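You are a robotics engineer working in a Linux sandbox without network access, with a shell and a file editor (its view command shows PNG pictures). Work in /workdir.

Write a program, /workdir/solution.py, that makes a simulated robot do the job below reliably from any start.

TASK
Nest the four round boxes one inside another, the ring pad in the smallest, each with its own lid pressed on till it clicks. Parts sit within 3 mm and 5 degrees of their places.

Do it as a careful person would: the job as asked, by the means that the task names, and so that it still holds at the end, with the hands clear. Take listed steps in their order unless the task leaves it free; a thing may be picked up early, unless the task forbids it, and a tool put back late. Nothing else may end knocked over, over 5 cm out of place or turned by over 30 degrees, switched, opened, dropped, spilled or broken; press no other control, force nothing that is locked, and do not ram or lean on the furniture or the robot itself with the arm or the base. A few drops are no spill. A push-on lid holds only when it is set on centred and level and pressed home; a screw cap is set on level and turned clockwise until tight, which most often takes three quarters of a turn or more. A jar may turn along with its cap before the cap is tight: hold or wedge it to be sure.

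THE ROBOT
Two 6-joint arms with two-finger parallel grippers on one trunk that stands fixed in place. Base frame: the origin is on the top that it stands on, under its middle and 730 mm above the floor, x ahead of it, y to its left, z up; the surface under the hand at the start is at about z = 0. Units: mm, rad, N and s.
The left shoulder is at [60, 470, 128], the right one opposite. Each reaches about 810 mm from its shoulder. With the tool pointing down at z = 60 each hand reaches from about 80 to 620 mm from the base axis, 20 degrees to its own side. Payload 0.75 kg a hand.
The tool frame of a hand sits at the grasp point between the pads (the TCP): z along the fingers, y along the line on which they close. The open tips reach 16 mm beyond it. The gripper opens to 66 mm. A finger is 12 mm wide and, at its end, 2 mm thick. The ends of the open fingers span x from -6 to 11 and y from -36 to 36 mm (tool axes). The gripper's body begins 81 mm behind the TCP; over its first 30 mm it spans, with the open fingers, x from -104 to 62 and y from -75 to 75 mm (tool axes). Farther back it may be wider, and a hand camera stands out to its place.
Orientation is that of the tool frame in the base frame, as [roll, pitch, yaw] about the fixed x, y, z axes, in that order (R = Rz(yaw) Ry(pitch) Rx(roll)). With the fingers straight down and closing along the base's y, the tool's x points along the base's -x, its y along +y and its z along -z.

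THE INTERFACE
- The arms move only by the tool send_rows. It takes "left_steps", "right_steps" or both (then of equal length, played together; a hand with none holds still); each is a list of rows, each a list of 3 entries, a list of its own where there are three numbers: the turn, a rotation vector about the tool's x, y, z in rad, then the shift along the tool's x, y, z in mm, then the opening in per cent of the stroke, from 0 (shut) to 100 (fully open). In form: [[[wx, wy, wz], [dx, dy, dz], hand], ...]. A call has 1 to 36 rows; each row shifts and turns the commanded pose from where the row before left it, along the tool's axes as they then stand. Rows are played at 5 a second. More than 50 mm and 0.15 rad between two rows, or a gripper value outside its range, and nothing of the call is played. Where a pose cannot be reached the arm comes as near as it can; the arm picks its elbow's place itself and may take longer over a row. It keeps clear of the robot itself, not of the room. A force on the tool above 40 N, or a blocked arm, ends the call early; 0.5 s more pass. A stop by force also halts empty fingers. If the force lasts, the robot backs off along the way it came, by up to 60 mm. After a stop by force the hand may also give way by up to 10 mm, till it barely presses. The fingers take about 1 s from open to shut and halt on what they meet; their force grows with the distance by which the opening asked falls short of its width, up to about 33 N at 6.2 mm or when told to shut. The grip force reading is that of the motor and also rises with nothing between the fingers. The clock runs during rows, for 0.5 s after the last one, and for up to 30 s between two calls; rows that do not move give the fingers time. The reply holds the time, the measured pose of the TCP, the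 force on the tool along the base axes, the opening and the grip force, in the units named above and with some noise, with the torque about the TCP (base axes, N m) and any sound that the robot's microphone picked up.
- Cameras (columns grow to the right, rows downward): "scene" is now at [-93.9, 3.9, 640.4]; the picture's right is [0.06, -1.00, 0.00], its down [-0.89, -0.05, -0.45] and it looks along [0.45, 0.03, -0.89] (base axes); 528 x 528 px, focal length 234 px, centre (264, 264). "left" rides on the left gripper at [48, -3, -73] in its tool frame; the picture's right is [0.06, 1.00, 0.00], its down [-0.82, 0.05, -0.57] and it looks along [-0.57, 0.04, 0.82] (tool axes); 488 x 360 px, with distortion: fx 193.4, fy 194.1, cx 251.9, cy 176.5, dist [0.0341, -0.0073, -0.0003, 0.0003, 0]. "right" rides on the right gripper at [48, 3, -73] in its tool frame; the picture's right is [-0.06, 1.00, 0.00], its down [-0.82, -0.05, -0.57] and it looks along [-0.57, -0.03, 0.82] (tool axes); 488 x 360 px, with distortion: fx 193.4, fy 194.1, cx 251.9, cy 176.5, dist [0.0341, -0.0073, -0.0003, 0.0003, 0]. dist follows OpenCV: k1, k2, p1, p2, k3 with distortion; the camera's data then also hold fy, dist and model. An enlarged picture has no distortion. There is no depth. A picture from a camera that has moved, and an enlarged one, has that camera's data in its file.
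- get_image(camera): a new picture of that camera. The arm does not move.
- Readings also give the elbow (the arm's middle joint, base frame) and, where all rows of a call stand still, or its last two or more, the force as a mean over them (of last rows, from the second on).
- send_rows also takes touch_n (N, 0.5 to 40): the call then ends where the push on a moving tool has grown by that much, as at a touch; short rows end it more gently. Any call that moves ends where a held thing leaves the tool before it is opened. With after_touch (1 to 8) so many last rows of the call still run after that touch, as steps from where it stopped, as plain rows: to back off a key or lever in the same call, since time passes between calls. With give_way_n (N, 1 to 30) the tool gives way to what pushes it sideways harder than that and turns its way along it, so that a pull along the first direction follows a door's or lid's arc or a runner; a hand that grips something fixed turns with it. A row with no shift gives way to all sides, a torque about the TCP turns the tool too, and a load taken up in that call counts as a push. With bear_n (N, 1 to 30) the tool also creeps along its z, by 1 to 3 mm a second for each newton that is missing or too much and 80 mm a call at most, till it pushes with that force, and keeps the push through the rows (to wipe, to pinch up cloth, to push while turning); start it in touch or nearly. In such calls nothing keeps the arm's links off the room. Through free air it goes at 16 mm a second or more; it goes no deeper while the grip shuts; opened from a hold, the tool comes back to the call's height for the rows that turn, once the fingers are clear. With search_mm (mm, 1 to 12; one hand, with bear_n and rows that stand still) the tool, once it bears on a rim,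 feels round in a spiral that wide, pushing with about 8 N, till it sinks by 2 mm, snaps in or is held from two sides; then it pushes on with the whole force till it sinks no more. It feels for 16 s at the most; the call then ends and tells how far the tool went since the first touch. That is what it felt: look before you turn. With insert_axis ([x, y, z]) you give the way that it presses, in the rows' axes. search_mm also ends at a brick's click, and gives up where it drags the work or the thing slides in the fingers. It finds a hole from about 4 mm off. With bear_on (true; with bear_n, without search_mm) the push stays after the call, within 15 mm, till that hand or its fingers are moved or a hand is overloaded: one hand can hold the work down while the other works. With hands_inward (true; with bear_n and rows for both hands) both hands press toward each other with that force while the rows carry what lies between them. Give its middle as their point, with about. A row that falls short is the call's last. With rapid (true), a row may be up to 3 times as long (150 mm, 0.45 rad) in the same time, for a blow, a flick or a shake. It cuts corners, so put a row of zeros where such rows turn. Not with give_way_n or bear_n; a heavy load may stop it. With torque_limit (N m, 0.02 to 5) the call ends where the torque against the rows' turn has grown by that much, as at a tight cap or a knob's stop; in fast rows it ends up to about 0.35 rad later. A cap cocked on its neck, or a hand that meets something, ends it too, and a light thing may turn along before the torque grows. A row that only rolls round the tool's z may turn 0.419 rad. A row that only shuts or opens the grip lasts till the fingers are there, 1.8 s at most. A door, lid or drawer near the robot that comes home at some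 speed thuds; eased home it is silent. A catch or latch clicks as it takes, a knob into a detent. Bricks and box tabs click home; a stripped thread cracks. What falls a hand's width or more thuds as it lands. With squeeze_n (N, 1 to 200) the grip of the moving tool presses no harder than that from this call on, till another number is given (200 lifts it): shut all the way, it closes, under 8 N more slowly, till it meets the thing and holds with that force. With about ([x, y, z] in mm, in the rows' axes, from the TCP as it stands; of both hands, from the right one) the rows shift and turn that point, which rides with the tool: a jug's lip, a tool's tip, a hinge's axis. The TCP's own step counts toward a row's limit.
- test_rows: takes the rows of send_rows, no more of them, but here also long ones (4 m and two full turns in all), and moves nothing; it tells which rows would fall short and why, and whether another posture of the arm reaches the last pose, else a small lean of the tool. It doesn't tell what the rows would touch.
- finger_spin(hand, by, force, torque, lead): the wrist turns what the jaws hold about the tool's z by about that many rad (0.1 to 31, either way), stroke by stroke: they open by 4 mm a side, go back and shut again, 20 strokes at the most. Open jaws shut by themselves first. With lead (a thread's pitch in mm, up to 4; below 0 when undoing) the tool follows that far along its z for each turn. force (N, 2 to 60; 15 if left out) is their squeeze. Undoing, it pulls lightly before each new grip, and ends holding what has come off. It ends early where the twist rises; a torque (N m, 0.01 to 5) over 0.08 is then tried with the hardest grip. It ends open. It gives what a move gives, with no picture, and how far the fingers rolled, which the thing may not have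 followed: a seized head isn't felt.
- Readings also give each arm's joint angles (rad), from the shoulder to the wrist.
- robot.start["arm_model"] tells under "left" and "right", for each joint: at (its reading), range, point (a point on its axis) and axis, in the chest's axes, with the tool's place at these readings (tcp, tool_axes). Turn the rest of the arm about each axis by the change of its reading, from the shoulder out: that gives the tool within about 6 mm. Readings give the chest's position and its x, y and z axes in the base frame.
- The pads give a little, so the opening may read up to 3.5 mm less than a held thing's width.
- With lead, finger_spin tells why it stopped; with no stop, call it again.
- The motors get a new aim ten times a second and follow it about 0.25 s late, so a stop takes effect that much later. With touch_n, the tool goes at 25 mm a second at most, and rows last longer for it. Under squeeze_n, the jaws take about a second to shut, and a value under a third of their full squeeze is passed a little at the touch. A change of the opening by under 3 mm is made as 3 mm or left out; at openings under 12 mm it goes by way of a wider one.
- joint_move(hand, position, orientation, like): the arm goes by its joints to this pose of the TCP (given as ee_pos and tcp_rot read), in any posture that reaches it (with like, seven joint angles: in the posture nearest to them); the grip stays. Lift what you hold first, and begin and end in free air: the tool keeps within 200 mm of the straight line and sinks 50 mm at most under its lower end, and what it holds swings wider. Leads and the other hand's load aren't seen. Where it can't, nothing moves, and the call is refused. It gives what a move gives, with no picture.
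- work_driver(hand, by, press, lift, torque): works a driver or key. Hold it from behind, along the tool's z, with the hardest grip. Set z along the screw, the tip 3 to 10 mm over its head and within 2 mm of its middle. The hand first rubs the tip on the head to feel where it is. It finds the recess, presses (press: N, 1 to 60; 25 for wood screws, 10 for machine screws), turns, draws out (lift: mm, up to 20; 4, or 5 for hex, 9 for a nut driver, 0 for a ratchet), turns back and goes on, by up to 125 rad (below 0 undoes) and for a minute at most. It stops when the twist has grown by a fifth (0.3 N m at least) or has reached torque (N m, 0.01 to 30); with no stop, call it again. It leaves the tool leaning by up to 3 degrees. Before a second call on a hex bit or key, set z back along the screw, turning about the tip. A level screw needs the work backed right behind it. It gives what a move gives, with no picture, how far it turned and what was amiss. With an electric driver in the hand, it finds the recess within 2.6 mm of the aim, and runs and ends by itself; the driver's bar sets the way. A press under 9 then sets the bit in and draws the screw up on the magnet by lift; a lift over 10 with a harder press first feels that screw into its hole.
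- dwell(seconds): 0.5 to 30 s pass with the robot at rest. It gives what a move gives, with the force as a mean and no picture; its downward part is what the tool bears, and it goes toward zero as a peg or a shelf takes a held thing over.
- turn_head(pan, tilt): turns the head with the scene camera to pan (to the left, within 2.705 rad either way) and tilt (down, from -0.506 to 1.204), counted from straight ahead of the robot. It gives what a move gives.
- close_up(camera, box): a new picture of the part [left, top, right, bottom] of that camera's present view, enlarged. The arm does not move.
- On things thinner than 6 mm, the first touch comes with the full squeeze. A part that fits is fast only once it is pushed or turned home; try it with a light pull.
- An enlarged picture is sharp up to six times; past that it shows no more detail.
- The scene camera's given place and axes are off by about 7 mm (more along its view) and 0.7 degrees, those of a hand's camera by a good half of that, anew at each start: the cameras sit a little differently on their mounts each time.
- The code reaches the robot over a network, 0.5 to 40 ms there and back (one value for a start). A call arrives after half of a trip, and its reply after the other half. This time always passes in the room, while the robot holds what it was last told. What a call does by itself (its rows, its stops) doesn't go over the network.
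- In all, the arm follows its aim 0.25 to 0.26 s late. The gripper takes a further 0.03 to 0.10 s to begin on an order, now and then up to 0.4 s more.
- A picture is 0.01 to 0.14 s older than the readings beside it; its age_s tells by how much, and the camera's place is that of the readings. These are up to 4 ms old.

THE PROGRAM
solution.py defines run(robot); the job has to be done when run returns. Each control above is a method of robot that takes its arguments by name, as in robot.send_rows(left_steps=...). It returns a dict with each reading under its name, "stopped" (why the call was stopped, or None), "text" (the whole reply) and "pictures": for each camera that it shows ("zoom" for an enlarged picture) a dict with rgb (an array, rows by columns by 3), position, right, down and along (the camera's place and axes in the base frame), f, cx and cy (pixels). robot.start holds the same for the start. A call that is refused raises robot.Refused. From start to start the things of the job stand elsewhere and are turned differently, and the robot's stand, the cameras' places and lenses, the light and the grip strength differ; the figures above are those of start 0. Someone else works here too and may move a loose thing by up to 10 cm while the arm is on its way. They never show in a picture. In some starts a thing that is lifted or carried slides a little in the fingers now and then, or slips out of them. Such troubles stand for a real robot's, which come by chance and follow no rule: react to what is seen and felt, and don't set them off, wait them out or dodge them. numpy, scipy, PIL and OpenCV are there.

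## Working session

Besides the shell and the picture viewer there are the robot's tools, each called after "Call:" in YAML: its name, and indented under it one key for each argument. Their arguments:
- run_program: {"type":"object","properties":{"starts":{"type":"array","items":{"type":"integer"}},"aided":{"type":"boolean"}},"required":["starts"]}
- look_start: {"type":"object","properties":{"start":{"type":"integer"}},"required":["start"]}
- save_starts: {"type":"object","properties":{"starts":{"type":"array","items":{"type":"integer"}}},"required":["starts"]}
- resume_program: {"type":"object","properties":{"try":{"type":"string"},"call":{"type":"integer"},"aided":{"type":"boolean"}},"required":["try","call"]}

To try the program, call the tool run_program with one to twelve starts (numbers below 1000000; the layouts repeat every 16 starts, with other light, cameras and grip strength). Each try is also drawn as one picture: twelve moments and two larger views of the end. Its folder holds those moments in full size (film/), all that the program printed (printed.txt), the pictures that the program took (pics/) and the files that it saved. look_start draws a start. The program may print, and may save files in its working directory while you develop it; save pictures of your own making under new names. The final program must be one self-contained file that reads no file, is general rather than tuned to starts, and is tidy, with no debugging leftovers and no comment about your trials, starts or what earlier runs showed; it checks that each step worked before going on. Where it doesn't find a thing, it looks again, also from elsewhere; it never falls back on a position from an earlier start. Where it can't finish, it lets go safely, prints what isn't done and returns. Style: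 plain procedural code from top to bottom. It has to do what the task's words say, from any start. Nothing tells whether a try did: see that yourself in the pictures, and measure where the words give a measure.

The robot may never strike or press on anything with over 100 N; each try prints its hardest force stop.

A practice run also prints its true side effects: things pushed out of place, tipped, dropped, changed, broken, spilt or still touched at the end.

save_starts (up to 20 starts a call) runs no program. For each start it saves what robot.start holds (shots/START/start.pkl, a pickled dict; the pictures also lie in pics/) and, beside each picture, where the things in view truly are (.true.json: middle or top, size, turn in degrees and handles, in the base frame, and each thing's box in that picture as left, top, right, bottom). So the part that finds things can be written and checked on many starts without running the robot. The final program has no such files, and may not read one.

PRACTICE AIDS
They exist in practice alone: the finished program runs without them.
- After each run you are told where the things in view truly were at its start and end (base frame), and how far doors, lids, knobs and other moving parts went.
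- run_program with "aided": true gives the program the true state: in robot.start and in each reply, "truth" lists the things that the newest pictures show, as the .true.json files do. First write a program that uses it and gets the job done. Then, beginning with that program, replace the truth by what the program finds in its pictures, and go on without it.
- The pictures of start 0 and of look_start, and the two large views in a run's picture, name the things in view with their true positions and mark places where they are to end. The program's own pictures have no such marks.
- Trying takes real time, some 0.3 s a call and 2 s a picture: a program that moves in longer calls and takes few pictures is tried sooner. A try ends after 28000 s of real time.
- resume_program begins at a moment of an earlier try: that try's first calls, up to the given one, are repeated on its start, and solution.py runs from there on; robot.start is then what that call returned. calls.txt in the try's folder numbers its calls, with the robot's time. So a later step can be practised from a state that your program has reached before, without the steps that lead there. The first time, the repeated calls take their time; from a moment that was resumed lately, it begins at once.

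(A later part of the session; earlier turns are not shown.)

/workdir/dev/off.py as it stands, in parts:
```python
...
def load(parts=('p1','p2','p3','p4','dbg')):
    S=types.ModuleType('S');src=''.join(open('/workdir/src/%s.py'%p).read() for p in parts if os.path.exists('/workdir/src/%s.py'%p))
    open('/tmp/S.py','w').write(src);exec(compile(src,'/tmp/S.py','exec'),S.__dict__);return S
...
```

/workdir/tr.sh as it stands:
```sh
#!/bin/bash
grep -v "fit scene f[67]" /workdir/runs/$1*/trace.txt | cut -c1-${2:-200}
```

```bash
cd /workdir && cat src/p3.py src/dbg.py
```

```text
# ---------------------------------------------------------------- looking at the work

def look(world, hand, parts, reach=4, scene=False):
    """Measure these parts with a hand's camera, and perhaps the scene camera too. Gives those that are missed."""
    for part in parts:
        jostle(world, part, 0.3)
    points = np.vstack([around(part, reach + 4) for part in parts])
    views = [take(world, eye, points) for eye in [hand.eye] + [world.eye] * scene]
    missed = names(observe(world, views, reach))
    for part in parts:  # trace(
        trace('  ', part.name, '%d/%d' % (part.met, part.expected), part.p, 'axis', (part.R[:2, 2] * 1000).round(), *(['held', hand.R.T @ (part.p - hand.p), (hand.R.T @ part.R[:, 2] * 1000)[:2].round()] if part.holder else []))
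    return [part for part in parts if part.name in missed]


def check_place(world, hand, part, reach, others=(), scene=False):
    """Measure a part that must be in plain view."""
    look(world, hand, [part, *others], reach, scene)
    if not is_seen(part):
        forget(world, part)
        search_all(world, [take(world, hand.eye)])
        raise RuntimeError(f'the {part.name} is not where it should be')


def check_rest(world, hand, part):
    """See from close by how a part rests. From afar, a small one looks level even if it leans over an edge."""
    axis = part.R[:, 2]
    search(world, [take(world, hand.eye, around(part, 15))], part, [level(part.p) + BOARD * UP])
    if angle_between(axis, part.R[:, 2]) > 0.15:
        raise RuntimeError(f'the {part.name} does not lie as it seemed to')


def hold_doubt(hand, size):
    """How a load may shift and turn in the fingers."""
    loose = 1 if hand.grasp.side else 0.2
    return size * np.array([1, loose, 1, 0.03 * loose, 0.03, 0.03])


def check_load(world, hand, others=(), reach=4):
    """Measure how the load sits in the fingers, and the parts that it is going to."""
    for wide in (reach, 14):
        loosen(world, hand.load, hold_doubt(hand, wide / 4))
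        missed = look(world, hand, [hand.load, *others], wide, True)
        if hand.load.met > 0.55 * hand.load.expected:
            break
    if hand.gap < 0.4 * hand.grasp.width or missed:
        raise RuntimeError(f'the {(missed or [hand.load])[0].name} is not where it should be')


def find_arm(world, hand):
    """Learn the first of an arm's errors from two wide views of the parts."""
    teal, hand.opening = world.parts['teal box'], STROKE
    for far in (0, 1):
        p = level(hand.shoulder + (0.6 + 0.15 * far) * (teal.p - hand.shoulder)) + (190 - 30 * far) * UP
        reach_out(world, hand, p, aim(bearing_of(hand, p) + (0.5 - far) * 0.8, 0.1 + 0.1 * far))
        views, state, cov = [take(world, hand.eye)], world.state, world.cov
        for shift in ((0, 0), (18, 0), (-18, 0), (0, 18), (0, -18)):
            world.state, world.cov = state.copy(), cov.copy()
            world.state[hand.slot.start + 10:hand.slot.start + 12] += shift
            refresh(world)
            observe(world, views, 12 if far else 28)
            if sum(part.met for part in known_parts(world)) > 0.5 * sum(part.expected for part in known_parts(world)):
                break
        else:
            world.state, world.cov = state, cov
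            refresh(world)
            raise RuntimeError(f'the {hand.name} camera does not show the parts as the scene camera does')


def look_for(world, part):
    """Search for a part from the scene camera's clear view, and then from above with the hands' cameras."""
    if part.known:
        return
    for hand in world.hands:
        park(world, hand)
    survey(world)
    places = [level(part.p)] + [np.array([x, y, 0]) for y in (0, 180, -180, 320, -320) for x in (220, 440)]
    for place in places:
        hand = min(world.hands, key=lambda hand: apart(hand.shoulder, place))
        p = place + 40 * unit(level(hand.shoulder - place)) + 150 * UP
        R = within_reach(hand, p, aim(bearing_of(hand, p), 0.15))
        if not part.known and hand.ready and p[0] > 150 and 250 < stretch(hand, p, R) <= REACH:
            reach_out(world, hand, p, R)
            views = [take(world, hand.eye)]
            observe(world, views)
            search_all(world, views)
    if not part.known:
        part.not_at = []
        raise RuntimeError(f'the {part.name} is nowhere to be seen')


# ---------------------------------------------------------------- planning

def new_grasp(part, lean, side):
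    """A lid is taken by its knob, a wide box by the wall on one side, and a small thing gently across its top."""
    if part.kind == 'lid':
        point, width, squeeze = [0, 0, part.h + 3 + 5 * np.sin(abs(lean))], 2 * KNOB_R, 200
    elif side:
        width, squeeze = part.top - part.inner, 200
        point = [0, side * (part.inner + width / 2), part.h - 11 - part.r / 9]
    else:
        point, width, squeeze = [0, 0, 0.63 * part.h], 2 * part.r, 7
    axes = aim(0, lean)
    return Record(lean=lean, side=side, foot=-(point @ axes), axis=UP @ axes, width=width, squeeze=squeeze,
                  opening=width + 15, release=width + 10)


def tool_pose(grasp, bearing, foot, axis=UP):
    """The hand's pose when the part that it holds has this foot and axis."""
    R = aim(bearing, grasp.lean)
    R = turn_onto(R @ grasp.axis, axis) @ R
    return foot - R @ grasp.foot, R


def clearance(world, part, p, R, opening):
    """How far the hand stays from everything but this part."""
    points = np.vstack([finger_points(opening, -1, 0.25), finger_points(opening, 1, 0.25), body_points()]) @ R.T + p
    gaps = [length(level(points)) - POST_R, 3 * (points[:, 2] - BOARD)]
    for other in known_parts(world):
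        if other.name != part.name:
            local = (points - other.p) @ other.R
            radius = length(local[:, :2])
            top = other.h + (KNOB_H if other.kind == 'lid' else 0)
            aside = other.inner - radius if apart(p, other.p) < other.inner else radius - other.r
            gaps.append(np.maximum(aside, local[:, 2] - top))
    return np.min(gaps)


def best_bearing(world, hand, part, grasp, foot, axis, height, opening, shy=0.0):
    """The cost of the best way to hold the part at this place and up to this height above, and its bearing."""
    natural, best = bearing_of(hand, foot), (np.inf, 0.0)
    for off in sorted(np.radians(np.arange(-90, 91, 15)), key=abs):
        cost = 0.5 * off ** 2
        if cost > best[0]:
            break
        p, R = tool_pose(grasp, natural + off, foot, axis)
        p = p + shy * unit(level(foot - p))
        far = max(stretch(hand, p, R), stretch(hand, p + height * UP, R))
        if far < REACH and stretch(hand, p, R) > 200:
            room = clearance(world, part, p, R, opening)
            cost += 3 * ramp(room, 16, 0) ** 2 + 0.3 * ramp(far, 540, REACH)
            if room > 1.5 and cost < best[0]:
                best = cost, natural + off
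    return best


def best_plan(world, part, foot, height=30, shy=0.0):
    """The best hand and grasp to take the part to this place. The cost is infinite if there is none."""
    sides = (-1, 1) if part.kind == 'box' and part.r > SMALL else (0,)
    choices = [(hand, new_grasp(part, lean, side)) for lean in LEANS for hand in world.hands for side in sides]
    best = Record(cost=np.inf)
    for hand, grasp in [(part.holder, part.holder.grasp)] if part.holder else choices:
        cost, taking = 8 * grasp.lean ** 2 + 0.15 * hand.parked, None
        if cost < best.cost and not part.holder:
            more, taking = best_bearing(world, hand, part, grasp, part.p, part.R[:, 2], 20, grasp.opening)
            cost += more
        if cost < best.cost:
            more, bearing = best_bearing(world, hand, part, grasp, foot, UP, height, grasp.release, shy)
            if cost + more < best.cost:
                best = Record(cost=cost + more, hand=hand, grasp=grasp, taking=taking, bearing=bearing, foot=foot)
    return best


def free_spots(world, part):
    """Places where the part could stand, each with the share of bare board under it."""
    spots = np.mgrid[100:480:20.0, -340:341:20.0, BOARD:BOARD + 1].reshape(3, -1).T
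    for other in known_parts(world):
        if other is not part:
            spots = spots[apart(spots, other.p) > other.r + part.r + 10]
    spots = spots[length(level(spots)) > POST_R + part.r + 30]
    angle = np.arange(12) * np.pi / 6
    rings = spots[:, None] + min(part.r, 30) * np.c_[np.cos(angle), np.sin(angle), 0 * angle]
    wood = [sample(likeness(view.rgb, 'wood').astype(np.float32) * (1 - view.hidden), project(view, rings))
            for view in world.views]
    return zip(spots + part.under * UP, np.max(wood, axis=0).mean(1))


def best_detour(world, part, *onward):
    """The best plan to stand the part on a free spot, from where it can be taken onward."""
    best = Record(cost=np.inf)
    for spot, wood in sorted(free_spots(world, part), key=lambda pair: apart(pair[0], part.p)):
        cost = 8 * (1 - wood) + apart(spot, part.p) / 200
        if cost < best.cost and onward:
            cost += best_plan(world, Record(**{**vars(part), 'p': spot, 'R': np.eye(3), 'holder': None}), *onward).cost
        if cost < best.cost:
            plan = best_plan(world, part, spot)
            plan.cost += cost
            best = plan if plan.cost < best.cost else best
    if best.cost == np.inf:
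        raise RuntimeError(f'no hand can take the {part.name} to its place')
    return best
import pickle, time
np.set_printoptions(precision=2, suppress=True, linewidth=200)
TRACE = []; MOVES = []; CLOCK = [0]; DRAW = [None]; ECHO = [False]
def trace(*a):
    s = '%5.0f ' % CLOCK[0] + ' '.join('%.3f' % x if isinstance(x, float) else str(x) for x in a); TRACE.append(s)
    if ECHO[0]: print(s)
def trace_fit(world, views, parts, found, step):
    trace('   fit', views[0].eye.name, 'f%.0f' % views[0].f[0], ' '.join('%s:%d/%d' % (p.name[:2] + p.name.split()[1][0], p.met, p.expected) for p in parts if p.expected))
    if DRAW[0]: DRAW[0](world, views, parts, found, step)
def trace_move(world, hand, start, goal, way, command, learn):
    MOVES.append((hand.name, start, goal, way, command, hand.q.copy(), hand.friction.lag.copy(), hand.load is not None, weight_levers(hand, hand.q), learn))
    p, R = true_pose(hand, goal)[:2]
    trace('   move', hand.name[0], hand.p.round(1), 'short', (p - hand.p).round(1), ((goal - hand.q) * 1000).round(1), 'F', hand.force, 'st %.0f' % stretch(hand, p, R))
def logged(robot):
    log = []
    def add(name, kw, r):
        q = {k: v for k, v in r.items() if k != 'pictures'}
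        q['pictures'] = {c: {k: v for k, v in p.items() if k != 'rgb'} for c, p in r.get('pictures', {}).items()}
        log.append(dict(call=name, kw=kw, r=q, line=len(TRACE)))
        CLOCK[0] = r.get('time', CLOCK[0])
        if name != 'start':
            extra = [l for l in r.get('text', '').splitlines() if not l.startswith(('time', 'left', 'right', 'chest', 'head'))]
            if (extra and not q['pictures']) or r.get('stopped'): trace('   TEXT', len(log) - 1, r.get('stopped'), extra)
    def wrap(name):
        def f(**kw):
            r = getattr(robot, name)(**kw); add(name, kw, r); return r
        return f
    add('start', {}, robot.start)
    out = Record(start=robot.start, Refused=robot.Refused, log=log)
    for name in ('send_rows', 'test_rows', 'get_image', 'close_up', 'joint_move', 'dwell', 'turn_head'): setattr(out, name, wrap(name))
    return out
def checkpoint(world, name):
    robot = world.robot; world.robot = None; views = world.views; world.views = None
    start = {k: v for k, v in robot.start.items() if k != 'pictures'}
    start['pictures'] = {c: dict(p, rgb=p['rgb'].shape) for c, p in robot.start['pictures'].items()}
    pickle.dump((world, start), open('cp_%s.pkl' % name, 'wb')); world.robot = robot; world.views = views
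    trace('CHECKPOINT', name, 'call', len(robot.log) - 1)
def save_logs(robot):
    pickle.dump(robot.log, open('log.pkl', 'wb')); pickle.dump(MOVES, open('moves.pkl', 'wb')); open('trace.txt', 'w').write('\n'.join(TRACE) + '\n')
```

```bash
cd /workdir && cat src/p4.py
```

```text
# ---------------------------------------------------------------- taking and setting down

def rise(world, hand, height, speed=45):
    p = hand.p + height * UP
    move(world, hand, p, within_reach(hand, p, hand.R), speed)


def settle(world, hand, p, R, tolerance, tries):
    """Bring the hand as near to a pose as its friction allows."""
    for _ in range(tries):
        if apart(p, hand.p) > tolerance or abs(p[2] - hand.p[2]) > 1.5:
            move(world, hand, p, R, 20)


def pick(world, part, plan):
    """Close in on the part under the hand's camera and grip it."""
    hand, grasp = plan.hand, plan.grasp

    def pose(height):
        p, R = tool_pose(grasp, plan.taking, part.p + height * part.R[:, 2], part.R[:, 2])
        return p, within_reach(hand, p, R)

    trace('PICK', part.name, hand.name, 'lean', grasp.lean, 'side', grasp.side, 'bearings', plan.taking, plan.bearing, 'cost', plan.cost)
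    hand.opening, hand.grasp = grasp.opening, grasp
    reach_out(world, hand, *pose(60))
    if part.r < SMALL and overhang(world, part.p)[0] > -8 and container_of(world, part) is None:
        check_rest(world, hand, part)
    loosen(world, part, [3, 3, 2, 0.04, 0.04, 0.001])
    for height, reach in ((27, 9), (0, 3)):
        check_place(world, hand, part, reach)
        move(world, hand, *pose(height), 45)
    settle(world, hand, *pose(0), 1.5, 2)
    set_opening(world, hand, 0, squeeze_n=grasp.squeeze)
    trace('gap', hand.gap, 'of', grasp.width)
    if not 0.4 * grasp.width < hand.gap < grasp.width + 3:
        raise RuntimeError(f'the fingers missed the {part.name}')
    # The fingers centre and align the part in the direction in which they close.
    across = hand.R[:, 1]
    p = part.p + across * ((hand.p + hand.R @ grasp.foot - part.p) @ across)
    axis = unit(part.R[:, 2] - across * (part.R[:, 2] @ across))
    put(world, part, p, turn_onto(part.R[:, 2], axis) @ part.R, hold_doubt(hand, 2), hand)
    hand.load, part.placed = part, False


def load_pose(plan, foot):
    """The hand's pose that holds its load level with the foot at this place."""
    hand = plan.hand
    held = Record(lean=plan.grasp.lean, foot=(hand.load.p - hand.p) @ hand.R, axis=hand.load.R[:, 2] @ hand.R)
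    p, R = tool_pose(held, plan.bearing, foot)
    for _ in range(3):
        R = within_reach(hand, p, R)
        p = foot - R @ held.foot
    return p, R


def bring(world, plan, target, spot, heights):
    """Lift the load and lower it by stages to spot(height), looking at it and the target at each."""
    hand = plan.hand
    rise(world, hand, 30)
    check_load(world, hand, reach=9)
    travel(world, hand, *load_pose(plan, spot(heights[0])))
    for height in heights[1:]:
        check_load(world, hand, [target])
        move(world, hand, *load_pose(plan, spot(height)), 35)
    check_load(world, hand, [target], 3)


def set_down(world, plan, spot, tolerance):
    """Lower the load onto its spot, and again if it lands too far off."""
    hand = plan.hand
    for _ in range(5):
        settle(world, hand, *load_pose(plan, spot + 4 * UP), tolerance + 0.3, 2)
        move(world, hand, *load_pose(plan, spot - 1.5 * UP), 15, learn=False)
        if apart(hand.load.p, spot) < tolerance:
            break
    let_go(world, hand)


def let_go(world, hand):
    """Open the fingers and draw them up and away."""
    part, hand.load = hand.load, None
    put(world, part, part.p, np.eye(3), [2, 2, 2, 0.04, 0.04, 0.001])
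    for box in known_parts(world):
        if is_inside(part, box):
            jostle(world, box, 2)
    set_opening(world, hand, hand.grasp.release)
    rise(world, hand, 40)


def set_aside(world, part, *onward):
    """Stand a part, held already or not, on a free spot of the board."""
    plan = best_detour(world, part, *onward)
    hand = plan.hand
    trace('ASIDE', part.name, plan.foot, plan.cost)
    if part.holder is None:
        pick(world, part, plan)
        rise(world, hand, 30)
        check_load(world, hand, reach=9)
    reach_out(world, hand, *load_pose(plan, plan.foot + 20 * UP))
    set_down(world, plan, plan.foot, 3)
    check_place(world, hand, part, 9, scene=True)


def fetch(world, part, *goal):
    """Grip a part so that it can go to the goal, first standing it elsewhere if that takes another hand or grasp."""
    for _ in range(3):
        plan = best_plan(world, part, *goal)
        if plan.cost < np.inf:
            pick(world, part, plan)
            return plan
        set_aside(world, part, *goal)
    raise RuntimeError(f'no hand can take the {part.name} to its place')


def press(world, hand):
    """Push straight down, harder and harder, till the lid clicks."""
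    start = hand.command.q
    bend = -jacobian(hand.p, true_pose(hand, hand.q)[2], hand.joints)[2]
    bend /= bend @ bend
    for depth in np.arange(3, 40, 2.5):
        if not world.clicked:
            play(world, hand, [start + (depth - 1.25) * bend] + [start + depth * bend] * 2)
            trace('press', depth, hand.p, hand.force, world.clicked)
    move(world, hand, hand.p, hand.R, learn=False)


# ---------------------------------------------------------------- the steps of the job

def slack(part, box):
    """How far off the middle of a box a part may stand. An open box only has to leave room for its lid."""
    return box.inner - part.r - 4.5 if part.kind == 'box' else 2.5


def off_middle(part, box):
    """The heart of a closed box lies between its own middle and that of its contents, so errors do not add up."""
    return apart(part.p + part.heart, box.p)


def check_nested(world, hand, part, box, tolerance=np.inf):
    """Note and tell whether the part stands on the box's floor, near enough to its middle."""
    check_place(world, hand, part, 8, [box], True)
    trace('RESULT', part.name, part.p + part.heart - floor_of(box) - part.under * UP, tilt_of(part))
    stands = container_of(world, part) is box and stands_flat(world, part)
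    part.placed = stands and off_middle(part, box) < min(tolerance, slack(part, box))
    if part.placed and part.under:
        world.parts[box.colour + ' lid'].heart = 0.55 * level(part.p + part.heart - box.p)
    return part.placed


def hover_over(world, box):
    """Take a hand to where it looks into a box and can reach down into it. Gives that hand."""
    probe = Record(name=box.name, kind='probe', r=15, h=0, p=rim_of(box) + 8 * UP, R=np.eye(3), holder=None)
    plan = best_plan(world, probe, probe.p)
    if plan.cost == np.inf:
        raise RuntimeError(f'no hand can reach into the {box.name}')
    plan.hand.opening, plan.hand.grasp = plan.grasp.opening, plan.grasp
    reach_out(world, plan.hand, *tool_pose(plan.grasp, plan.taking, probe.p + 27 * UP))
    return plan.hand


def poke(world, hand, points):
    """Lead the shut fingertips through these points, and take them up again. Gives the place that they got to."""
    R = hand.R
    set_opening(world, hand, 0)
    for p in points:
        move(world, hand, p, R, 20, learn=False)
    reached = hand.p
    rise(world, hand, 45)
    set_opening(world, hand, 45)
    return reached


def lower_pad(world, pad, box):
    """Lower the pad into the box as far as the fingers can go, and let it slide down. Gives the hand."""
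    plan = fetch(world, pad, rim_of(box) - 7 * UP, 40)
    hand = plan.hand
    bring(world, plan, box, lambda height: rim_of(box) + height * UP, (35, 15, 4))
    settle(world, hand, *load_pose(plan, rim_of(box) + 4 * UP), 0.7, 4)
    depth = hand.p[2] - pad.p[2] - 1.5 - 5 * np.sin(abs(plan.grasp.lean))
    move(world, hand, *load_pose(plan, rim_of(box) - depth * UP), 12, learn=False)
    trace('pad', pad.p - rim_of(box), depth)
    let_go(world, hand)
    return hand


def press_pad(world, hand, pad, box):
    """Push the fingertips into the box, and tell whether the pad stops them at the height at which it sits home."""
    pad.known = False
    check_place(world, hand, box, 8, scene=True)
    way = hand.R[:, 2] / -hand.R[2, 2]
    reached = poke(world, hand, [rim_of(box) + depth * way for depth in (-18, 13)])
    trace('RESULT pad felt at', reached - floor_of(box))
    return abs(reached[2] - floor_of(box)[2] - pad.h) < 4.5


def insert_pad(world, pad, box):
    """Put the pad into the box and press it home. A pad that is not in sight may have fallen in already."""
    if pad.known or not press_pad(world, hover_over(world, box), pad, box):
        look_for(world, pad)
        if not press_pad(world, lower_pad(world, pad, box), pad, box):
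            raise RuntimeError(f'the {pad.name} does not sit in the {box.name}')
    del world.parts[pad.name]


def nudge(world, box, outer):
    """Push an open box from within towards the middle of the one that it stands in, if it needs that."""
    hand = hover_over(world, box)
    if not check_nested(world, hand, box, outer):
        way = unit(level(outer.p - box.p))
        start = rim_of(box) + (box.inner - 16) * way
        poke(world, hand, [start + 15 * UP, start - 10 * UP, start - 10 * UP + (off_middle(box, outer) + 4) * way])
        put(world, box, floor_of(outer) - 4 * way, np.eye(3), [3, 3, 1, 0.01, 0.01, 0.001])
        check_nested(world, hand, box, outer)


def nest_open_box(world, box, outer):
    """Stand an open box in the next one, off the middle by the room that the outer finger needs."""
    if container_of(world, box) is outer and stands_flat(world, box):
        nudge(world, box, outer)
        return
    plan = fetch(world, box, floor_of(outer), outer.h - 20, SHY)
    aside = SHY * unit(level(floor_of(outer) - load_pose(plan, floor_of(outer))[0]))

    def spot(height):
        return floor_of(outer) + height * UP + aside * (1 - 0.6 * ramp(height, 25, outer.h))

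    clear = safe_height(world, plan.hand) - (plan.hand.p - box.p + floor_of(outer))[2]
    bring(world, plan, outer, spot, (clear, outer.h - 15, 22, 5))
    set_down(world, plan, spot(0), 1.4)
    check_nested(world, plan.hand, box, outer)


def close_box(world, lid, box):
    """Slide the lid onto its box and press till it clicks. From then on the lid stands for the closed box."""
    seat = lid.h - FLOOR
    plan = fetch(world, lid, rim_of(box) - seat * UP, 40)
    hand, outer = plan.hand, container_of(world, box) or box

    def spot(height):
        return rim_of(box) + height * UP + 0.35 * ramp(height, 4, 15) * level(outer.p - box.p)

    world.clicked = False
    bring(world, plan, box, spot, (35, 15, 4))
    try:
        for _ in range(4):
            settle(world, hand, *load_pose(plan, spot(4)), 0.7, 4)
            move(world, hand, *load_pose(plan, spot(-7.5)), 12, learn=False)
            trace('lid', lid.p - rim_of(box))
            if lid.p[2] < spot(-4)[2]:
                move(world, hand, *load_pose(plan, spot(-seat)), 12, learn=False)
                trace('lid', lid.p - rim_of(box))
                press(world, hand)
                break
            move(world, hand, *load_pose(plan, spot(12)), 20)
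            loosen(world, box, [2, 2, 0.5, 0.005, 0.005, 0.001])
            check_load(world, hand, [box])
    finally:
        if world.clicked:
            lid.under = box.h - seat
            for part in with_contents(world, box):
                del world.parts[part.name]
    if not world.clicked:
        raise RuntimeError(f'the {lid.name} did not click')
    let_go(world, hand)
    check_place(world, hand, lid, 5, scene=True)
    trace('CLOSED', lid.name, lid.p - box.p - lid.under * UP, tilt_of(lid))
    if tilt_of(lid) > 0.07 or abs(lid.p[2] - lid.under - box.p[2]) > 3:
        raise RuntimeError(f'the {lid.name} is not level on its box')


def centre_closed_box(world, lid, outer):
    """Take a closed box by its knob and stand it in the middle of the next one."""
    def spot(height):
        return floor_of(outer) - lid.heart + (lid.under + height) * UP

    inside = is_inside(lid, outer)
    plan = fetch(world, lid, spot(0), 10 if inside else outer.h + 10)
    if inside:
        rise(world, plan.hand, 5, 15)
        check_load(world, plan.hand, [outer])
    else:
        bring(world, plan, outer, spot, (105, outer.h + 8, 20, 5))
    set_down(world, plan, spot(0), 0.6)
    check_nested(world, plan.hand, lid, outer, 1.0 + 0.4 * world.repeats)


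# ---------------------------------------------------------------- the job

STEPS = [(insert_pad, 'grey pad', 'purple box', 'the ring pad in the purple box'),
         (close_box, 'purple lid', 'purple box', 'the lid on the purple box'),
         (nest_open_box, 'pink box', 'teal box', 'the pink box in the teal one'),
         (nest_open_box, 'yellow box', 'pink box', 'the yellow box in the pink one'),
         (centre_closed_box, 'purple lid', 'yellow box', 'the purple box in the middle of the yellow one'),
         (close_box, 'yellow lid', 'yellow box', 'the lid on the yellow box'),
         (centre_closed_box, 'yellow lid', 'pink box', 'the yellow box in the middle of the pink one'),
         (close_box, 'pink lid', 'pink box', 'the lid on the pink box'),
         (centre_closed_box, 'pink lid', 'teal box', 'the pink box in the middle of the teal one'),
         (close_box, 'teal lid', 'teal box', 'the lid on the teal box')]


def open_steps(world):
    """What is left to do. A part drops out of the world once it is pressed home or a lid has closed over it."""
    left = [(step, world.parts[name], world.parts[target], words) for step, name, target, words in STEPS
            if name in world.parts and target in world.parts]
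    return [(step, part, box, words) for step, part, box, words in left
            if step is close_box or not part.placed or off_middle(part, box) > slack(part, box)]


def is_unsteady(world, box):
    """The smallest box is filled and closed where it stands, so it has to stand level and well on the board."""
    return box.r < SMALL and (tilt_of(box) > 0.1 or overhang(world, box.p)[0] > -5)


def get_ready(world):
    """Find the fingertips, the parts and the arms' errors."""
    for hand in world.hands:
        if not hand.ready:
            find_fingertips(world, hand)
    look_for(world, world.parts['teal box'])
    for hand in world.hands:
        if not hand.ready:
            find_arm(world, hand)
            hand.ready = True


def clear_hands(world):
    """Put down what is held, and take both hands away from the work."""
    for hand in world.hands:
        if hand.load is not None and hand.gap < 0.4 * hand.grasp.width:
            lose_load(world, hand)
        if hand.load is None and hand.opening == 0:
            set_opening(world, hand, hand.grasp.release)
        park(world, hand)
        take_command(world, hand, rest_place(hand))
        if hand.load is not None:
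            survey(world)
            set_aside(world, hand.load)
            park(world, hand)


def run(robot):
    robot = logged(robot)  # trace(
    world = new_world(robot)
    troubled, last = False, None
    for _ in range(40):
        try:
            if troubled:
                clear_hands(world)
            if not all(hand.ready for hand in world.hands):
                get_ready(world)
            survey(world)
            if not open_steps(world):
                break
            step, part, box, words = open_steps(world)[0]
            world.repeats, last = world.repeats + 1 if words == last else 0, words
            if world.repeats > 6:
                break
            trace('STEP', words, world.repeats); checkpoint(world, '%s_%s_%d' % (step.__name__, part.colour, world.repeats))
            look_for(world, box)
            if step is not insert_pad:
                look_for(world, part)
            if is_unsteady(world, box):
                set_aside(world, box)
            else:
                step(world, part, box)
            troubled = False
        except Exception as trouble:
            print(f'Trying again: {trouble}')
            trace('TROUBLE', trouble)
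            troubled = True
        finally:  # trace(
            save_logs(robot)  # trace(
    for _ in range(3):
        try:
            clear_hands(world)
            break
        except Exception as trouble:
            print(f'While clearing the hands: {trouble}')
    for *_, words in open_steps(world):
        print(f'Not done: {words}')
    save_logs(robot)  # trace(
```

```bash
cd /workdir && ./tr.sh 027_start131 220 | grep -vE "   fit| way | cand " | awk '$1>=170 && $1<=275' | head -90; cat src/x6.py
```

```text
  172    move r [ 160.7 -181.6   45.7] short [-1.   1.   0.3] [ 4.9  0.6 -1.9 -1.5  0.   0.7] F [1.9 2.  1.2] st 334
  175    move r [ 159.8 -180.4   29.9] short [-0.  -0.2  0.1] [ 0.2 -1.4  1.5 -0.6 -1.  -2.6] F [3.3 4.6 2.7] st 327
  177    move r [ 159.8 -180.7   25. ] short [ 0.   0.1 -0.5] [-1.4  3.1 -2.   2.7  1.9 -5.6] F [-0.9 -6.1  0.4] st 326
  181    move r [ 159.3 -180.8   64.3] short [0.1 0.3 0.8] [-0.8 -2.4 -0.   1.3 -0.7 -6.2] F [ 0.1  0.7 -2.8] st 341
  181    purple box 282/283 [ 159.85 -180.36    8.98] axis [-0.  0.]
  181    board [298.   4.   9.]
  181    dz yellow box 0.553 0.248
  181    dz yellow lid -2.349 0.132
  181    dz purple lid -2.627 0.288
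  181 STEP the ring pad in the purple box 1
  181 CHECKPOINT insert_pad_grey_1 call 89
  181 PICK grey pad right lean 0.087 side 0 bearings 1.468 1.238 cost 2.685
  188    move r [117.4  89.6  68.1] short [0.3 0.7 3.6] [-0.7 -5.2 -2.4  1.   0.6  1. ] F [ 0.3  1.8 -1.9] st 567
  188    dz grey pad 0.798 0.020
  188    grey pad 140/140 [117.81  90.51   0.  ] axis [ 0. -0.]
  191    move r [117.8  90.2  36.4] short [0.  0.3 2.4] [-0.4 -3.5 -1.7  1.2  2.3  1.9] F [ 0.8 12.4  0.6] st 559
  191    grey pad 142/142 [117.93  90.49   0.  ] axis [ 0. -0.]
  193    move r [117.7  90.   11.6] short [0.3 0.5 0.3] [-0.8  1.7 -4.3  1.3  2.4 -1.8] F [ 1.5 16.5  1.2] st 553
  196 gap 33.300 of 35.300
  198    move r [117.7  90.   43.4] short [-0.4 -0.4 -2.3] [ 0.3  3.6  0.9  0.6 -0.7  1.1] F [ 1.9 20.3  1.1] st 559
  198    grey pad 98/100 [117.9   90.78  32.84] axis [ -4. -18.] held [ 0.16 -0.06 10.63] [-73.  -0.]
  207    move r [ 160.  -180.5   81. ] short [-0.4 -0.4 -0.6] [0.7 1.9 0.1 0.  1.8 0.2] F [2.8 4.6 4.5] st 335
  207    grey pad 83/100 [ 160.25 -180.04   70.24] axis [-1. -3.] held [ 0.21 -0.06 10.72] [-73.  -0.]
  207    purple box 212/214 [ 159.81 -180.36    9.  ] axis [-0.  0.]
  209    move r [ 158.9 -181.    60.6] short [ 0.6  0.1 -0.1] [-1.   2.5 -2.3 -1.5  1.8 -1.5] F [0.8 4.3 2.3] st 326
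  209    grey pad 88/101 [ 159.16 -180.54   49.87] axis [ 1. -0.] held [ 0.25 -0.07 10.71] [-75.   0.]
  209    purple box 159/159 [ 159.79 -180.26    9.  ] axis [-0.  0.]
  212    move r [ 160.4 -180.6   50.8] short [-0.9 -0.1 -1.4] [ 0.6  4.   0.7  3.6 -0.9 -2.7] F [1.3 2.4 1.6] st 320
  212    grey pad 101/101 [ 160.61 -180.08   40.07] axis [-3. -1.] held [ 0.23 -0.07 10.73] [-77.   0.]
  212    purple box 139/141 [ 160.06 -180.3     9.  ] axis [-0.  0.]
  215    move r [ 158.9 -180.8   36.8] short [ 0.9 -0.  -0.1] [-2.   0.5 -0.2 -1.5 -1.2 -3.4] F [1.2 0.2 1.9] st 315
  215 pad [-0.93  0.01 -8.69] 8.783
  219    move r [ 158.9 -181.6   76.3] short [0.4 0.9 0.5] [-1.   0.7 -2.6  1.2 -0.4  0.4] F [ 0.2  0.5 -3.8] st 333
  219    purple box 306/310 [ 159.94 -180.43    8.99] axis [0. 0.]
  226    move r [ 159.1 -181.5   52.9] short [ 0.4 -0.2 -0.1] [-2.3  0.1  0.4  1.5 -0.5 -0.3] F [2.2 4.4 3.4] st 321
  229    TEXT 117 stopped in row 13 (right hand): the force on the tool passed its limit at 46 N (the readings are from after the stop); the commanded pose is now the measured one ['stops so far: 1, the hardest at 46 N',
  229 TROUBLE the right arm was stopped: stopped in row 13 (right hand): the force on the tool passed its limit at 46 N (the readings are from after the stop); the commanded pose is now the measured one
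  230    TEXT 118 None ['stops so far: 1, the hardest at 46 N']
  236    TEXT 119 None ['stops so far: 1, the hardest at 46 N']
  242    TEXT 120 None ['stops so far: 1, the hardest at 46 N']
  242    move r [ 330.2 -449.2  186.2] short [-0.3 -1.9 -2.2] [  2.8   5.7   2.2 -12.3   1.1   5.4] F [-2.2  0.  -4.8] st 384
  243    TEXT 121 None ['stops so far: 1, the hardest at 46 N']
  243    board [298.   4.   9.]
  243    dz yellow box 0.587 0.248
  243    dz yellow lid -2.284 0.132
  243    dz purple lid -2.867 0.287
  243 MISSED purple box 13 152
  243    dz purple box -2.869 0.000
  243 STEP the ring pad in the purple box 2
  243 CHECKPOINT insert_pad_grey_2 call 123
  252    TEXT 124 None ['stops so far: 1, the hardest at 46 N']
  252    move r [ 194.4 -153.    66.8] short [-0.2 -0.1  0.1] [-0.4 -1.2  1.1  1.6 -0.7 -0.3] F [3.  3.7 1.8] st 377
  252    purple box 302/304 [ 192.98 -152.5     8.98] axis [-0.  0.]
  256    TEXT 127 None ['stops so far: 1, the hardest at 46 N']
  258    TEXT 128 None ['stops so far: 1, the hardest at 46 N']
  258    move r [ 193.1 -151.7   52.7] short [-0.2 -0.8  0. ] [-0.5  0.2 -0.5  0.2  4.5 -0.8] F [1.9 1.1 3.1] st 372
  262    TEXT 129 None ['stops so far: 1, the hardest at 46 N']
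  262    move r [ 192.7 -151.9   32.1] short [  0.3  -0.6 -10.4] [ -0.2  26.7   5.   -2.9 -19.3   4.1] F [-3.8 -6.1 23.9] st 361
  265    TEXT 130 None ['stops so far: 1, the hardest at 46 N']
  265    move r [ 193.3 -151.    75.8] short [-0.6 -0.9  1.3] [ 1.4 -8.7  6.2 -1.2 -3.   1.5] F [ 3.4  6.1 -1. ] st 380
  267    TEXT 131 None ['stops so far: 1, the hardest at 46 N']
  267 RESULT pad felt at [-0.31  0.61 20.1 ]
  267    board [298.   4.   9.]
  267    dz yellow box 0.598 0.249
  267    dz yellow lid -2.230 0.132
  267    dz purple lid -3.093 0.286
  267 STEP the lid on the purple box 0
  267 CHECKPOINT close_box_purple_0 call 133
  267 PICK purple lid right lean 0.524 side 0 bearings 0.598 1.173 cost 3.659
  273    TEXT 134 None ['stops so far: 1, the hardest at 46 N']
  273    move r [487.7   0.4  80.1] short [-0.3  0.3  1.7] [ 0.3 -4.4  3.4  1.2 -2.6  2.1] F [ 2.3  1.9 -0.7] st 573
  273    purple lid 109/152 [463.61  -0.04   8.63] axis [316.   9.]


_get_ready = get_ready
def get_ready(world):
    _get_ready(world)
    survey(world)
    c = world.parts['teal box'].p
    rng = np.random.default_rng(int(world.robot.start['pictures']['scene']['rgb'].sum()) % 100000)
    for name in ('purple box', 'grey pad', 'purple lid'):
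        part = world.parts[name]
        if not part.known: continue
        mat = rng.random() < 0.5
        out = part.r + 6 if mat else rng.uniform(4, 10)
        spots = [np.array([c[0] - 160 - out, y, 0 if mat else BOARD]) for y in np.arange(-200, 200, 10.0)]
        spots = [s for s in spots if all(apart(s, o.p) > o.r + part.r + 30 for o in known_parts(world) if o is not part) and length(level(s)) > 110]
        if name == 'purple lid':
            spots = [np.array([c[0] + 160 + out, y, 0 if mat else BOARD]) for y in np.arange(-200, 100, 10.0)]
            spots = [s for s in spots if all(apart(s, o.p) > o.r + part.r + 30 for o in known_parts(world) if o is not part)]
        for s in sorted(spots, key=lambda s: apart(s, part.p))[:20]:
            plan = best_plan(world, part, s)
            if plan.cost < 6:
                trace('TROUBLE-INJECT', name, s, 'mat' if mat else 'edge')
                pick(world, part, plan); rise(world, plan.hand, 30); check_load(world, plan.hand, reach=9)
                reach_out(world, plan.hand, *load_pose(plan, s + 20 * UP)); set_down(world, plan, s, 3)
                break
    for hand in world.hands: park(world, hand)
    for name in ('purple box', 'grey pad', 'purple lid'):
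        world.parts[name].known = False
```

```bash
cd /workdir && ./tr.sh 027_start133 200 | grep -vE "   fit| way | cand " | awk '($1>=140 && $1<=200) || ($1>=285 && $1<=330) || $1>=735' | head -90
```

```text
  142    move r [ 104.  -118.    81.2] short [ 0.5  0.6 -2.5] [ 0.4  6.6  1.3 -4.3 -5.5  5. ] F [ 0.4 -3.9 -0.2] st 396
  142    dz purple box -2.963 0.306
  142    purple box 252/260 [ 130.13 -120.94    6.04] axis [-301.   10.]
  146    move r [ 116.8 -120.5   47.9] short [ 0.3 -0.1 -0.6] [-1.4 -1.7  4.6 -0.8 -7.3  0.7] F [-1.1 -1.3  0.6] st 373
  146    dz purple box -2.915 0.305
  146    purple box 257/262 [ 130.13 -120.78    6.09] axis [-300.    7.]
  148    move r [ 123.9 -119.6   20.3] short [ 1.4 -1.   1.3] [-2.8 -5.1  2.7 -1.8  1.8  0.4] F [-0.7  2.3  0.7] st 365
  150    move r [ 125.3 -121.5   19.9] short [-0.1  0.9  1.6] [ 0.9 -3.9 -0.9 -1.5  0.1  1.5] F [-1.   6.8 -2.7] st 365
  151    move r [ 124.3 -118.8   21.5] short [ 1.  -1.9  0. ] [-2.4 -3.7  5.4 -0.6  0.2 -2. ] F [-1.3  5.8 -1.5] st 365
  154 gap 43.200 of 43.800
  156    move r [ 124.9 -119.6   49.6] short [0.2 0.5 2.1] [ 2.2 -3.5 -2.3 -4.5  4.   4. ] F [-1.1  7.7 -0.7] st 375
  156    dz grey pad -1.680 0.379
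  156    purple box 214/221 [ 130.11 -119.23   33.82] axis [-288.    5.] held [ 0.08  0.04 16.99] [-11.  -6.]
  164    move r [ 179.8 -121.    47.2] short [ 0.   0.9 -1.4] [-0.6  7.1 -4.6  2.6  1.2  4.5] F [0.7 3.4 1.4] st 391
  167    move r [ 180.8 -120.7   29.2] short [-0.9  0.6  0.8] [ 2.6 -0.4 -2.5  0.1  3.3  2.7] F [-1.  -3.7 -2.5] st 386
  169    move r [ 180.4 -121.1   24.7] short [-0.5  1.  -0.2] [ 0.5  3.9 -5.   3.8  3.4 -2.5] F [-1.6 -6.2 -3.7] st 384
  173    move r [ 180.1 -121.9   64.6] short [0.  0.6 0.1] [-1.9  0.3 -0.8  4.4 -1.4 -4.5] F [ 0.1 -3.2 -4.3] st 397
  173    dz grey pad -1.065 0.381
  173    purple box 280/280 [ 180.25 -121.1     8.99] axis [-0.  0.]
  173    board [296.  10.   9.]
  173    dz purple lid -3.481 0.317
  173    dz grey pad -0.641 0.380
  173 STEP the ring pad in the purple box 1
  173 CHECKPOINT insert_pad_grey_1 call 87
  173 PICK grey pad right lean -0.262 side 0 bearings 0.109 1.501 cost 3.338
  180    move r [103.4 -20.9  75.9] short [-0.5  0.5 -0.8] [-0.5  2.8 -2.1  3.9 -0.3 -0. ] F [-0.1  8.1  3. ] st 483
  180    grey pad 0/113 [129.34 -19.9    8.36] axis [-371.   -6.]
  180 TROUBLE the grey pad is not where it should be
  189    move r [ 331.5 -451.6  184.5] short [-1.5  0.3 -0.5] [ 0.8 -0.2  1.9  1.1  4.7 -1. ] F [10.1  2.2  3.1] st 384
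  190    board [296.  10.   9.]
  190    dz purple lid -4.057 0.316
  190 STEP the ring pad in the purple box 2
  190 CHECKPOINT insert_pad_grey_2 call 96
  190 PICK grey pad right lean 0.000 side 0 bearings 1.489 1.239 cost 2.262
  197    move r [ 92.  -84.9  70.9] short [-0.1  0.9  0.9] [-0.   0.5 -4.1  1.1  2.2 -1.9] F [ 0.5  3.  -0.1] st 419
  197    grey pad 137/137 [ 91.57 -83.62  -0.01] axis [ 0. -0.]
  200    move r [ 91.8 -83.6  38.6] short [-0.3 -0.   0.2] [ 0.1 -0.2 -0.6  1.1  1.3 -2.2] F [-0.3 -2.6 -1.1] st 408
  200    grey pad 140/140 [ 91.43 -83.66  -0.01] axis [ 0. -0.]
  288    move r [ 180.9 -121.6   79.4] short [-0.8  0.6  2. ] [ 2.1 -6.1  1.3  1.1 -2.5  2.5] F [ 3.3  4.8 -1.3] st 344
  288    dz purple lid -1.103 0.002
  288    purple lid 148/180 [ 179.71 -121.13   23.98] axis [0. 0.]
  288 CLOSED purple lid [-1.04 -1.17 -0.07] 0.000
  288    board [298.  10.   9.]
  288 STEP the pink box in the teal one 0
  288 CHECKPOINT nest_open_box_pink_0 call 162
  288 PICK pink box right lean 0.000 side 1 bearings 1.035 1.370 cost 2.443
  292    move r [ 124.  -252.1  125.1] short [ 1.5  2.4 -1.5] [-4.5 12.4 -4.4  1.6 -6.3 -5.4] F [-2.8 -4.8 -3.7] st 313
  292    dz pink box -0.567 0.004
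  292    pink box 195/202 [ 173.85 -278.04    8.95] axis [ 0. -0.]
  295    move r [ 125.7 -248.4   92.2] short [-0.3 -0.9 -1.5] [-3.   4.5  1.8  3.6  0.8 -6.3] F [-0.7 -1.2  0.3] st 292
  295    pink box 174/198 [ 173.92 -278.08    8.97] axis [ 0. -0.]
  297    move r [ 125.1 -250.1   64.2] short [ 0.4  0.7 -0.4] [-2.   4.8 -2.6  1.7 -0.8 -5.3] F [-2.7 -6.7 -2.3] st 276
  299 gap 2.400 of 2.750
  301    TEXT 169 stopped in row 9 (right hand): the held thing left the tool; the commanded pose is now the measured one ['stopped in row 9 (right hand): the held thing left the tool; the commanded p
  301 TROUBLE the right arm was stopped: stopped in row 9 (right hand): the held thing left the tool; the commanded pose is now the measured one
  310    move r [ 331.1 -451.5  185.4] short [-1.1  0.2 -1.4] [  9.3  -0.4   5.  -10.7  -1.   15. ] F [-2.3  0.3 -4.2] st 384
  311    board [298.  10.   9.]
  311    dz pink box 1.167 0.001
  311 STEP the pink box in the teal one 1
  311 CHECKPOINT nest_open_box_pink_1 call 175
  311 PICK pink box right lean 0.000 side 1 bearings 1.066 1.370 cost 2.587
  317    move r [ 119.5 -248.   125.9] short [-1.1  0.2 -2. ] [ 5.8  1.9  5.5 -1.1 -7.3  5.2] F [ 0.4 -2.   2.5] st 313
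  317    pink box 196/203 [ 167.81 -274.73    8.97] axis [ 0. -0.]
  320    move r [ 118.9 -247.    90.9] short [-0.3 -0.5 -0.1] [-0.6  0.6  0.   1.6  2.4 -2.3] F [-1.8 -2.1 -2.8] st 292
  320    pink box 171/198 [ 167.88 -274.55    8.98] axis [ 0. -0.]
  322    move r [ 118.5 -246.5   64.5] short [ 0.1 -0.9 -0.7] [-3.   0.6  2.3  2.  -0.4 -3.6] F [-0.9  0.7  0.2] st 276
  324 gap 2.400 of 2.750
  326    move r [ 119.7 -245.7   93.9] short [-1.3 -0.8  0.4] [ 5.  -6.2  3.7 -0.7  0.3  5.7] F [ 1.8  2.  -6.3] st 294
  326    pink box 93/105 [ 168.39 -272.91   37.8 ] axis [11. -4.] held [  0.39 -55.76  56.17] [ -2. -12.]
  735 press 10.500 [298.04   7.84 111.29] [ 3.9 -6.1  7.1] False
  736    TEXT 459 None ['heard: snap']
  736 press 13.000 [298.13   8.34 110.29] [-3.9  8.6  0.4] True
  738    move l [298.1   8.3 110.3] short [0. 0. 0.] [0. 0. 0. 0. 0. 0.] F [ 0.5 -0.2 -0.8] st 537
  742    move l [298.5   6.3 149.5] short [-0.2  1.5  0.9] [-1.1 -5.4  6.1  0.1  0.1  2.1] F [-4.2  6.5 -4. ] st 553
  742    dz teal lid -0.841 0.009
  742    teal lid 114/137 [298.62   7.67  85.03] axis [0. 0.]
  742 CLOSED teal lid [-0.02 -0.09 -0.07] 0.000
  742    board [298.   8.   9.]
  742 MISSED teal lid 27 92
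  742    dz teal lid -2.552 0.000
  748    move l [330.6 449.6 182.8] short [-0.7  1.4  0.8] [-5.7 -0.8 -1.8  1.   5.5 -5.3] F [ 5.2 -1.6 -0.7] st 383
```

```bash
cd /workdir && cat dev/tru4.py; python3 dev/tru4.py 027_start131 214 256 'purple box' 'grey pad'; python3 - <<'E'
import pickle,numpy as np
L=pickle.load(open('runs/027_start131/log.pkl','rb'))
for i in range(112,120):
    c=L[i]; r=c['r']
    print(i,c['call'],r.get('time'),r.get('right_ee_pos'),r.get('right_ft_force'),r.get('right_finger_gap'),r.get('stopped'), len(c['kw'].get('right_steps',[])))
    print('   ',[l for l in r['text'].splitlines() if not l.startswith(('time','left','right','chest','head'))])
E
ls runs/027_start131 runs/027_start131/film
```

```text
"""tru4.py RUN t0 t1 name.. : true places of named things over time"""
import pickle,sys,numpy as np
np.set_printoptions(precision=1,suppress=True,linewidth=200)
L=pickle.load(open('/workdir/runs/'+sys.argv[1]+'/log.pkl','rb'))
now=0;prev={}
for l in L:
    now=l['r'].get('time',now)
    if not float(sys.argv[2])<=now<=float(sys.argv[3]): continue
    for t in l['r'].get('truth') or []:
        if any(n in t['name'] for n in sys.argv[4:]):
            c=np.array(t['centre'])
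            if t['name'] not in prev or np.abs(prev[t['name']]-c).max()>.6:
                print(round(now),t['name'],c,{k:v for k,v in t.items() if k not in('name','centre','box','handles')});prev[t['name']]=c
112 send_rows 219.0 [152.1, -175.4, 94.8] [0.2, 0.5, -3.8] 45.2 None 11
    []
113 close_up None None None None None 0
    ['2.52 times; it has an f, cx and cy of its own']
114 close_up None None None None None 0
    ['6.00 times; it has an f, cx and cy of its own']
115 send_rows 222.9 [152.2, -174.7, 95.1] [0.0, -2.6, -5.3] 0.0 None 3
    []
116 send_rows 226.1 [152.8, -175.4, 71.0] [2.2, 4.4, 3.4] 0.0 None 13
    []
117 send_rows 229.2 [154.5, -173.9, 50.6] [-2.1, -0.4, 2.3] 0.2 stopped in row 13 (right hand): the force on the tool passed its limit at 46 N (the readings are from after the stop); the commanded pose is now the measured one 16
    ['stops so far: 1, the hardest at 46 N', 'stopped in row 13 (right hand): the force on the tool passed its limit at 46 N (the readings are from after the stop); the commanded pose is now the measured one']
118 joint_move 230.0 [154.4, -173.8, 50.6] [-0.8, -1.7, 0.7] 0.0 None 0
    ['stops so far: 1, the hardest at 46 N']
119 send_rows 236.0 [155.2, -173.5, 52.2] [-1.5, -3.0, 4.0] 34.7 None 3
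    ['stops so far: 1, the hardest at 46 N']
runs/027_start131:
calls.txt
cp_centre_closed_box_pink_0.pkl
cp_centre_closed_box_pink_1.pkl
cp_centre_closed_box_purple_0.pkl
cp_centre_closed_box_yellow_0.pkl
cp_close_box_pink_0.pkl
cp_close_box_purple_0.pkl
cp_close_box_teal_0.pkl
cp_close_box_yellow_0.pkl
cp_insert_pad_grey_0.pkl
cp_insert_pad_grey_1.pkl
cp_insert_pad_grey_2.pkl
cp_nest_open_box_pink_0.pkl
cp_nest_open_box_yellow_0.pkl
cp_nest_open_box_yellow_1.pkl
film
film.png
log.pkl
moves.pkl
pics
printed.txt
solution.py
trace.txt

runs/027_start131/film:
00_0s.png
01_30s.png
02_60s.png
03_105s.png
04_138s.png
05_175s.png
06_223s.png
07_282s.png
08_351s.png
09_495s.png
10_611s.png
11_741s.png
```

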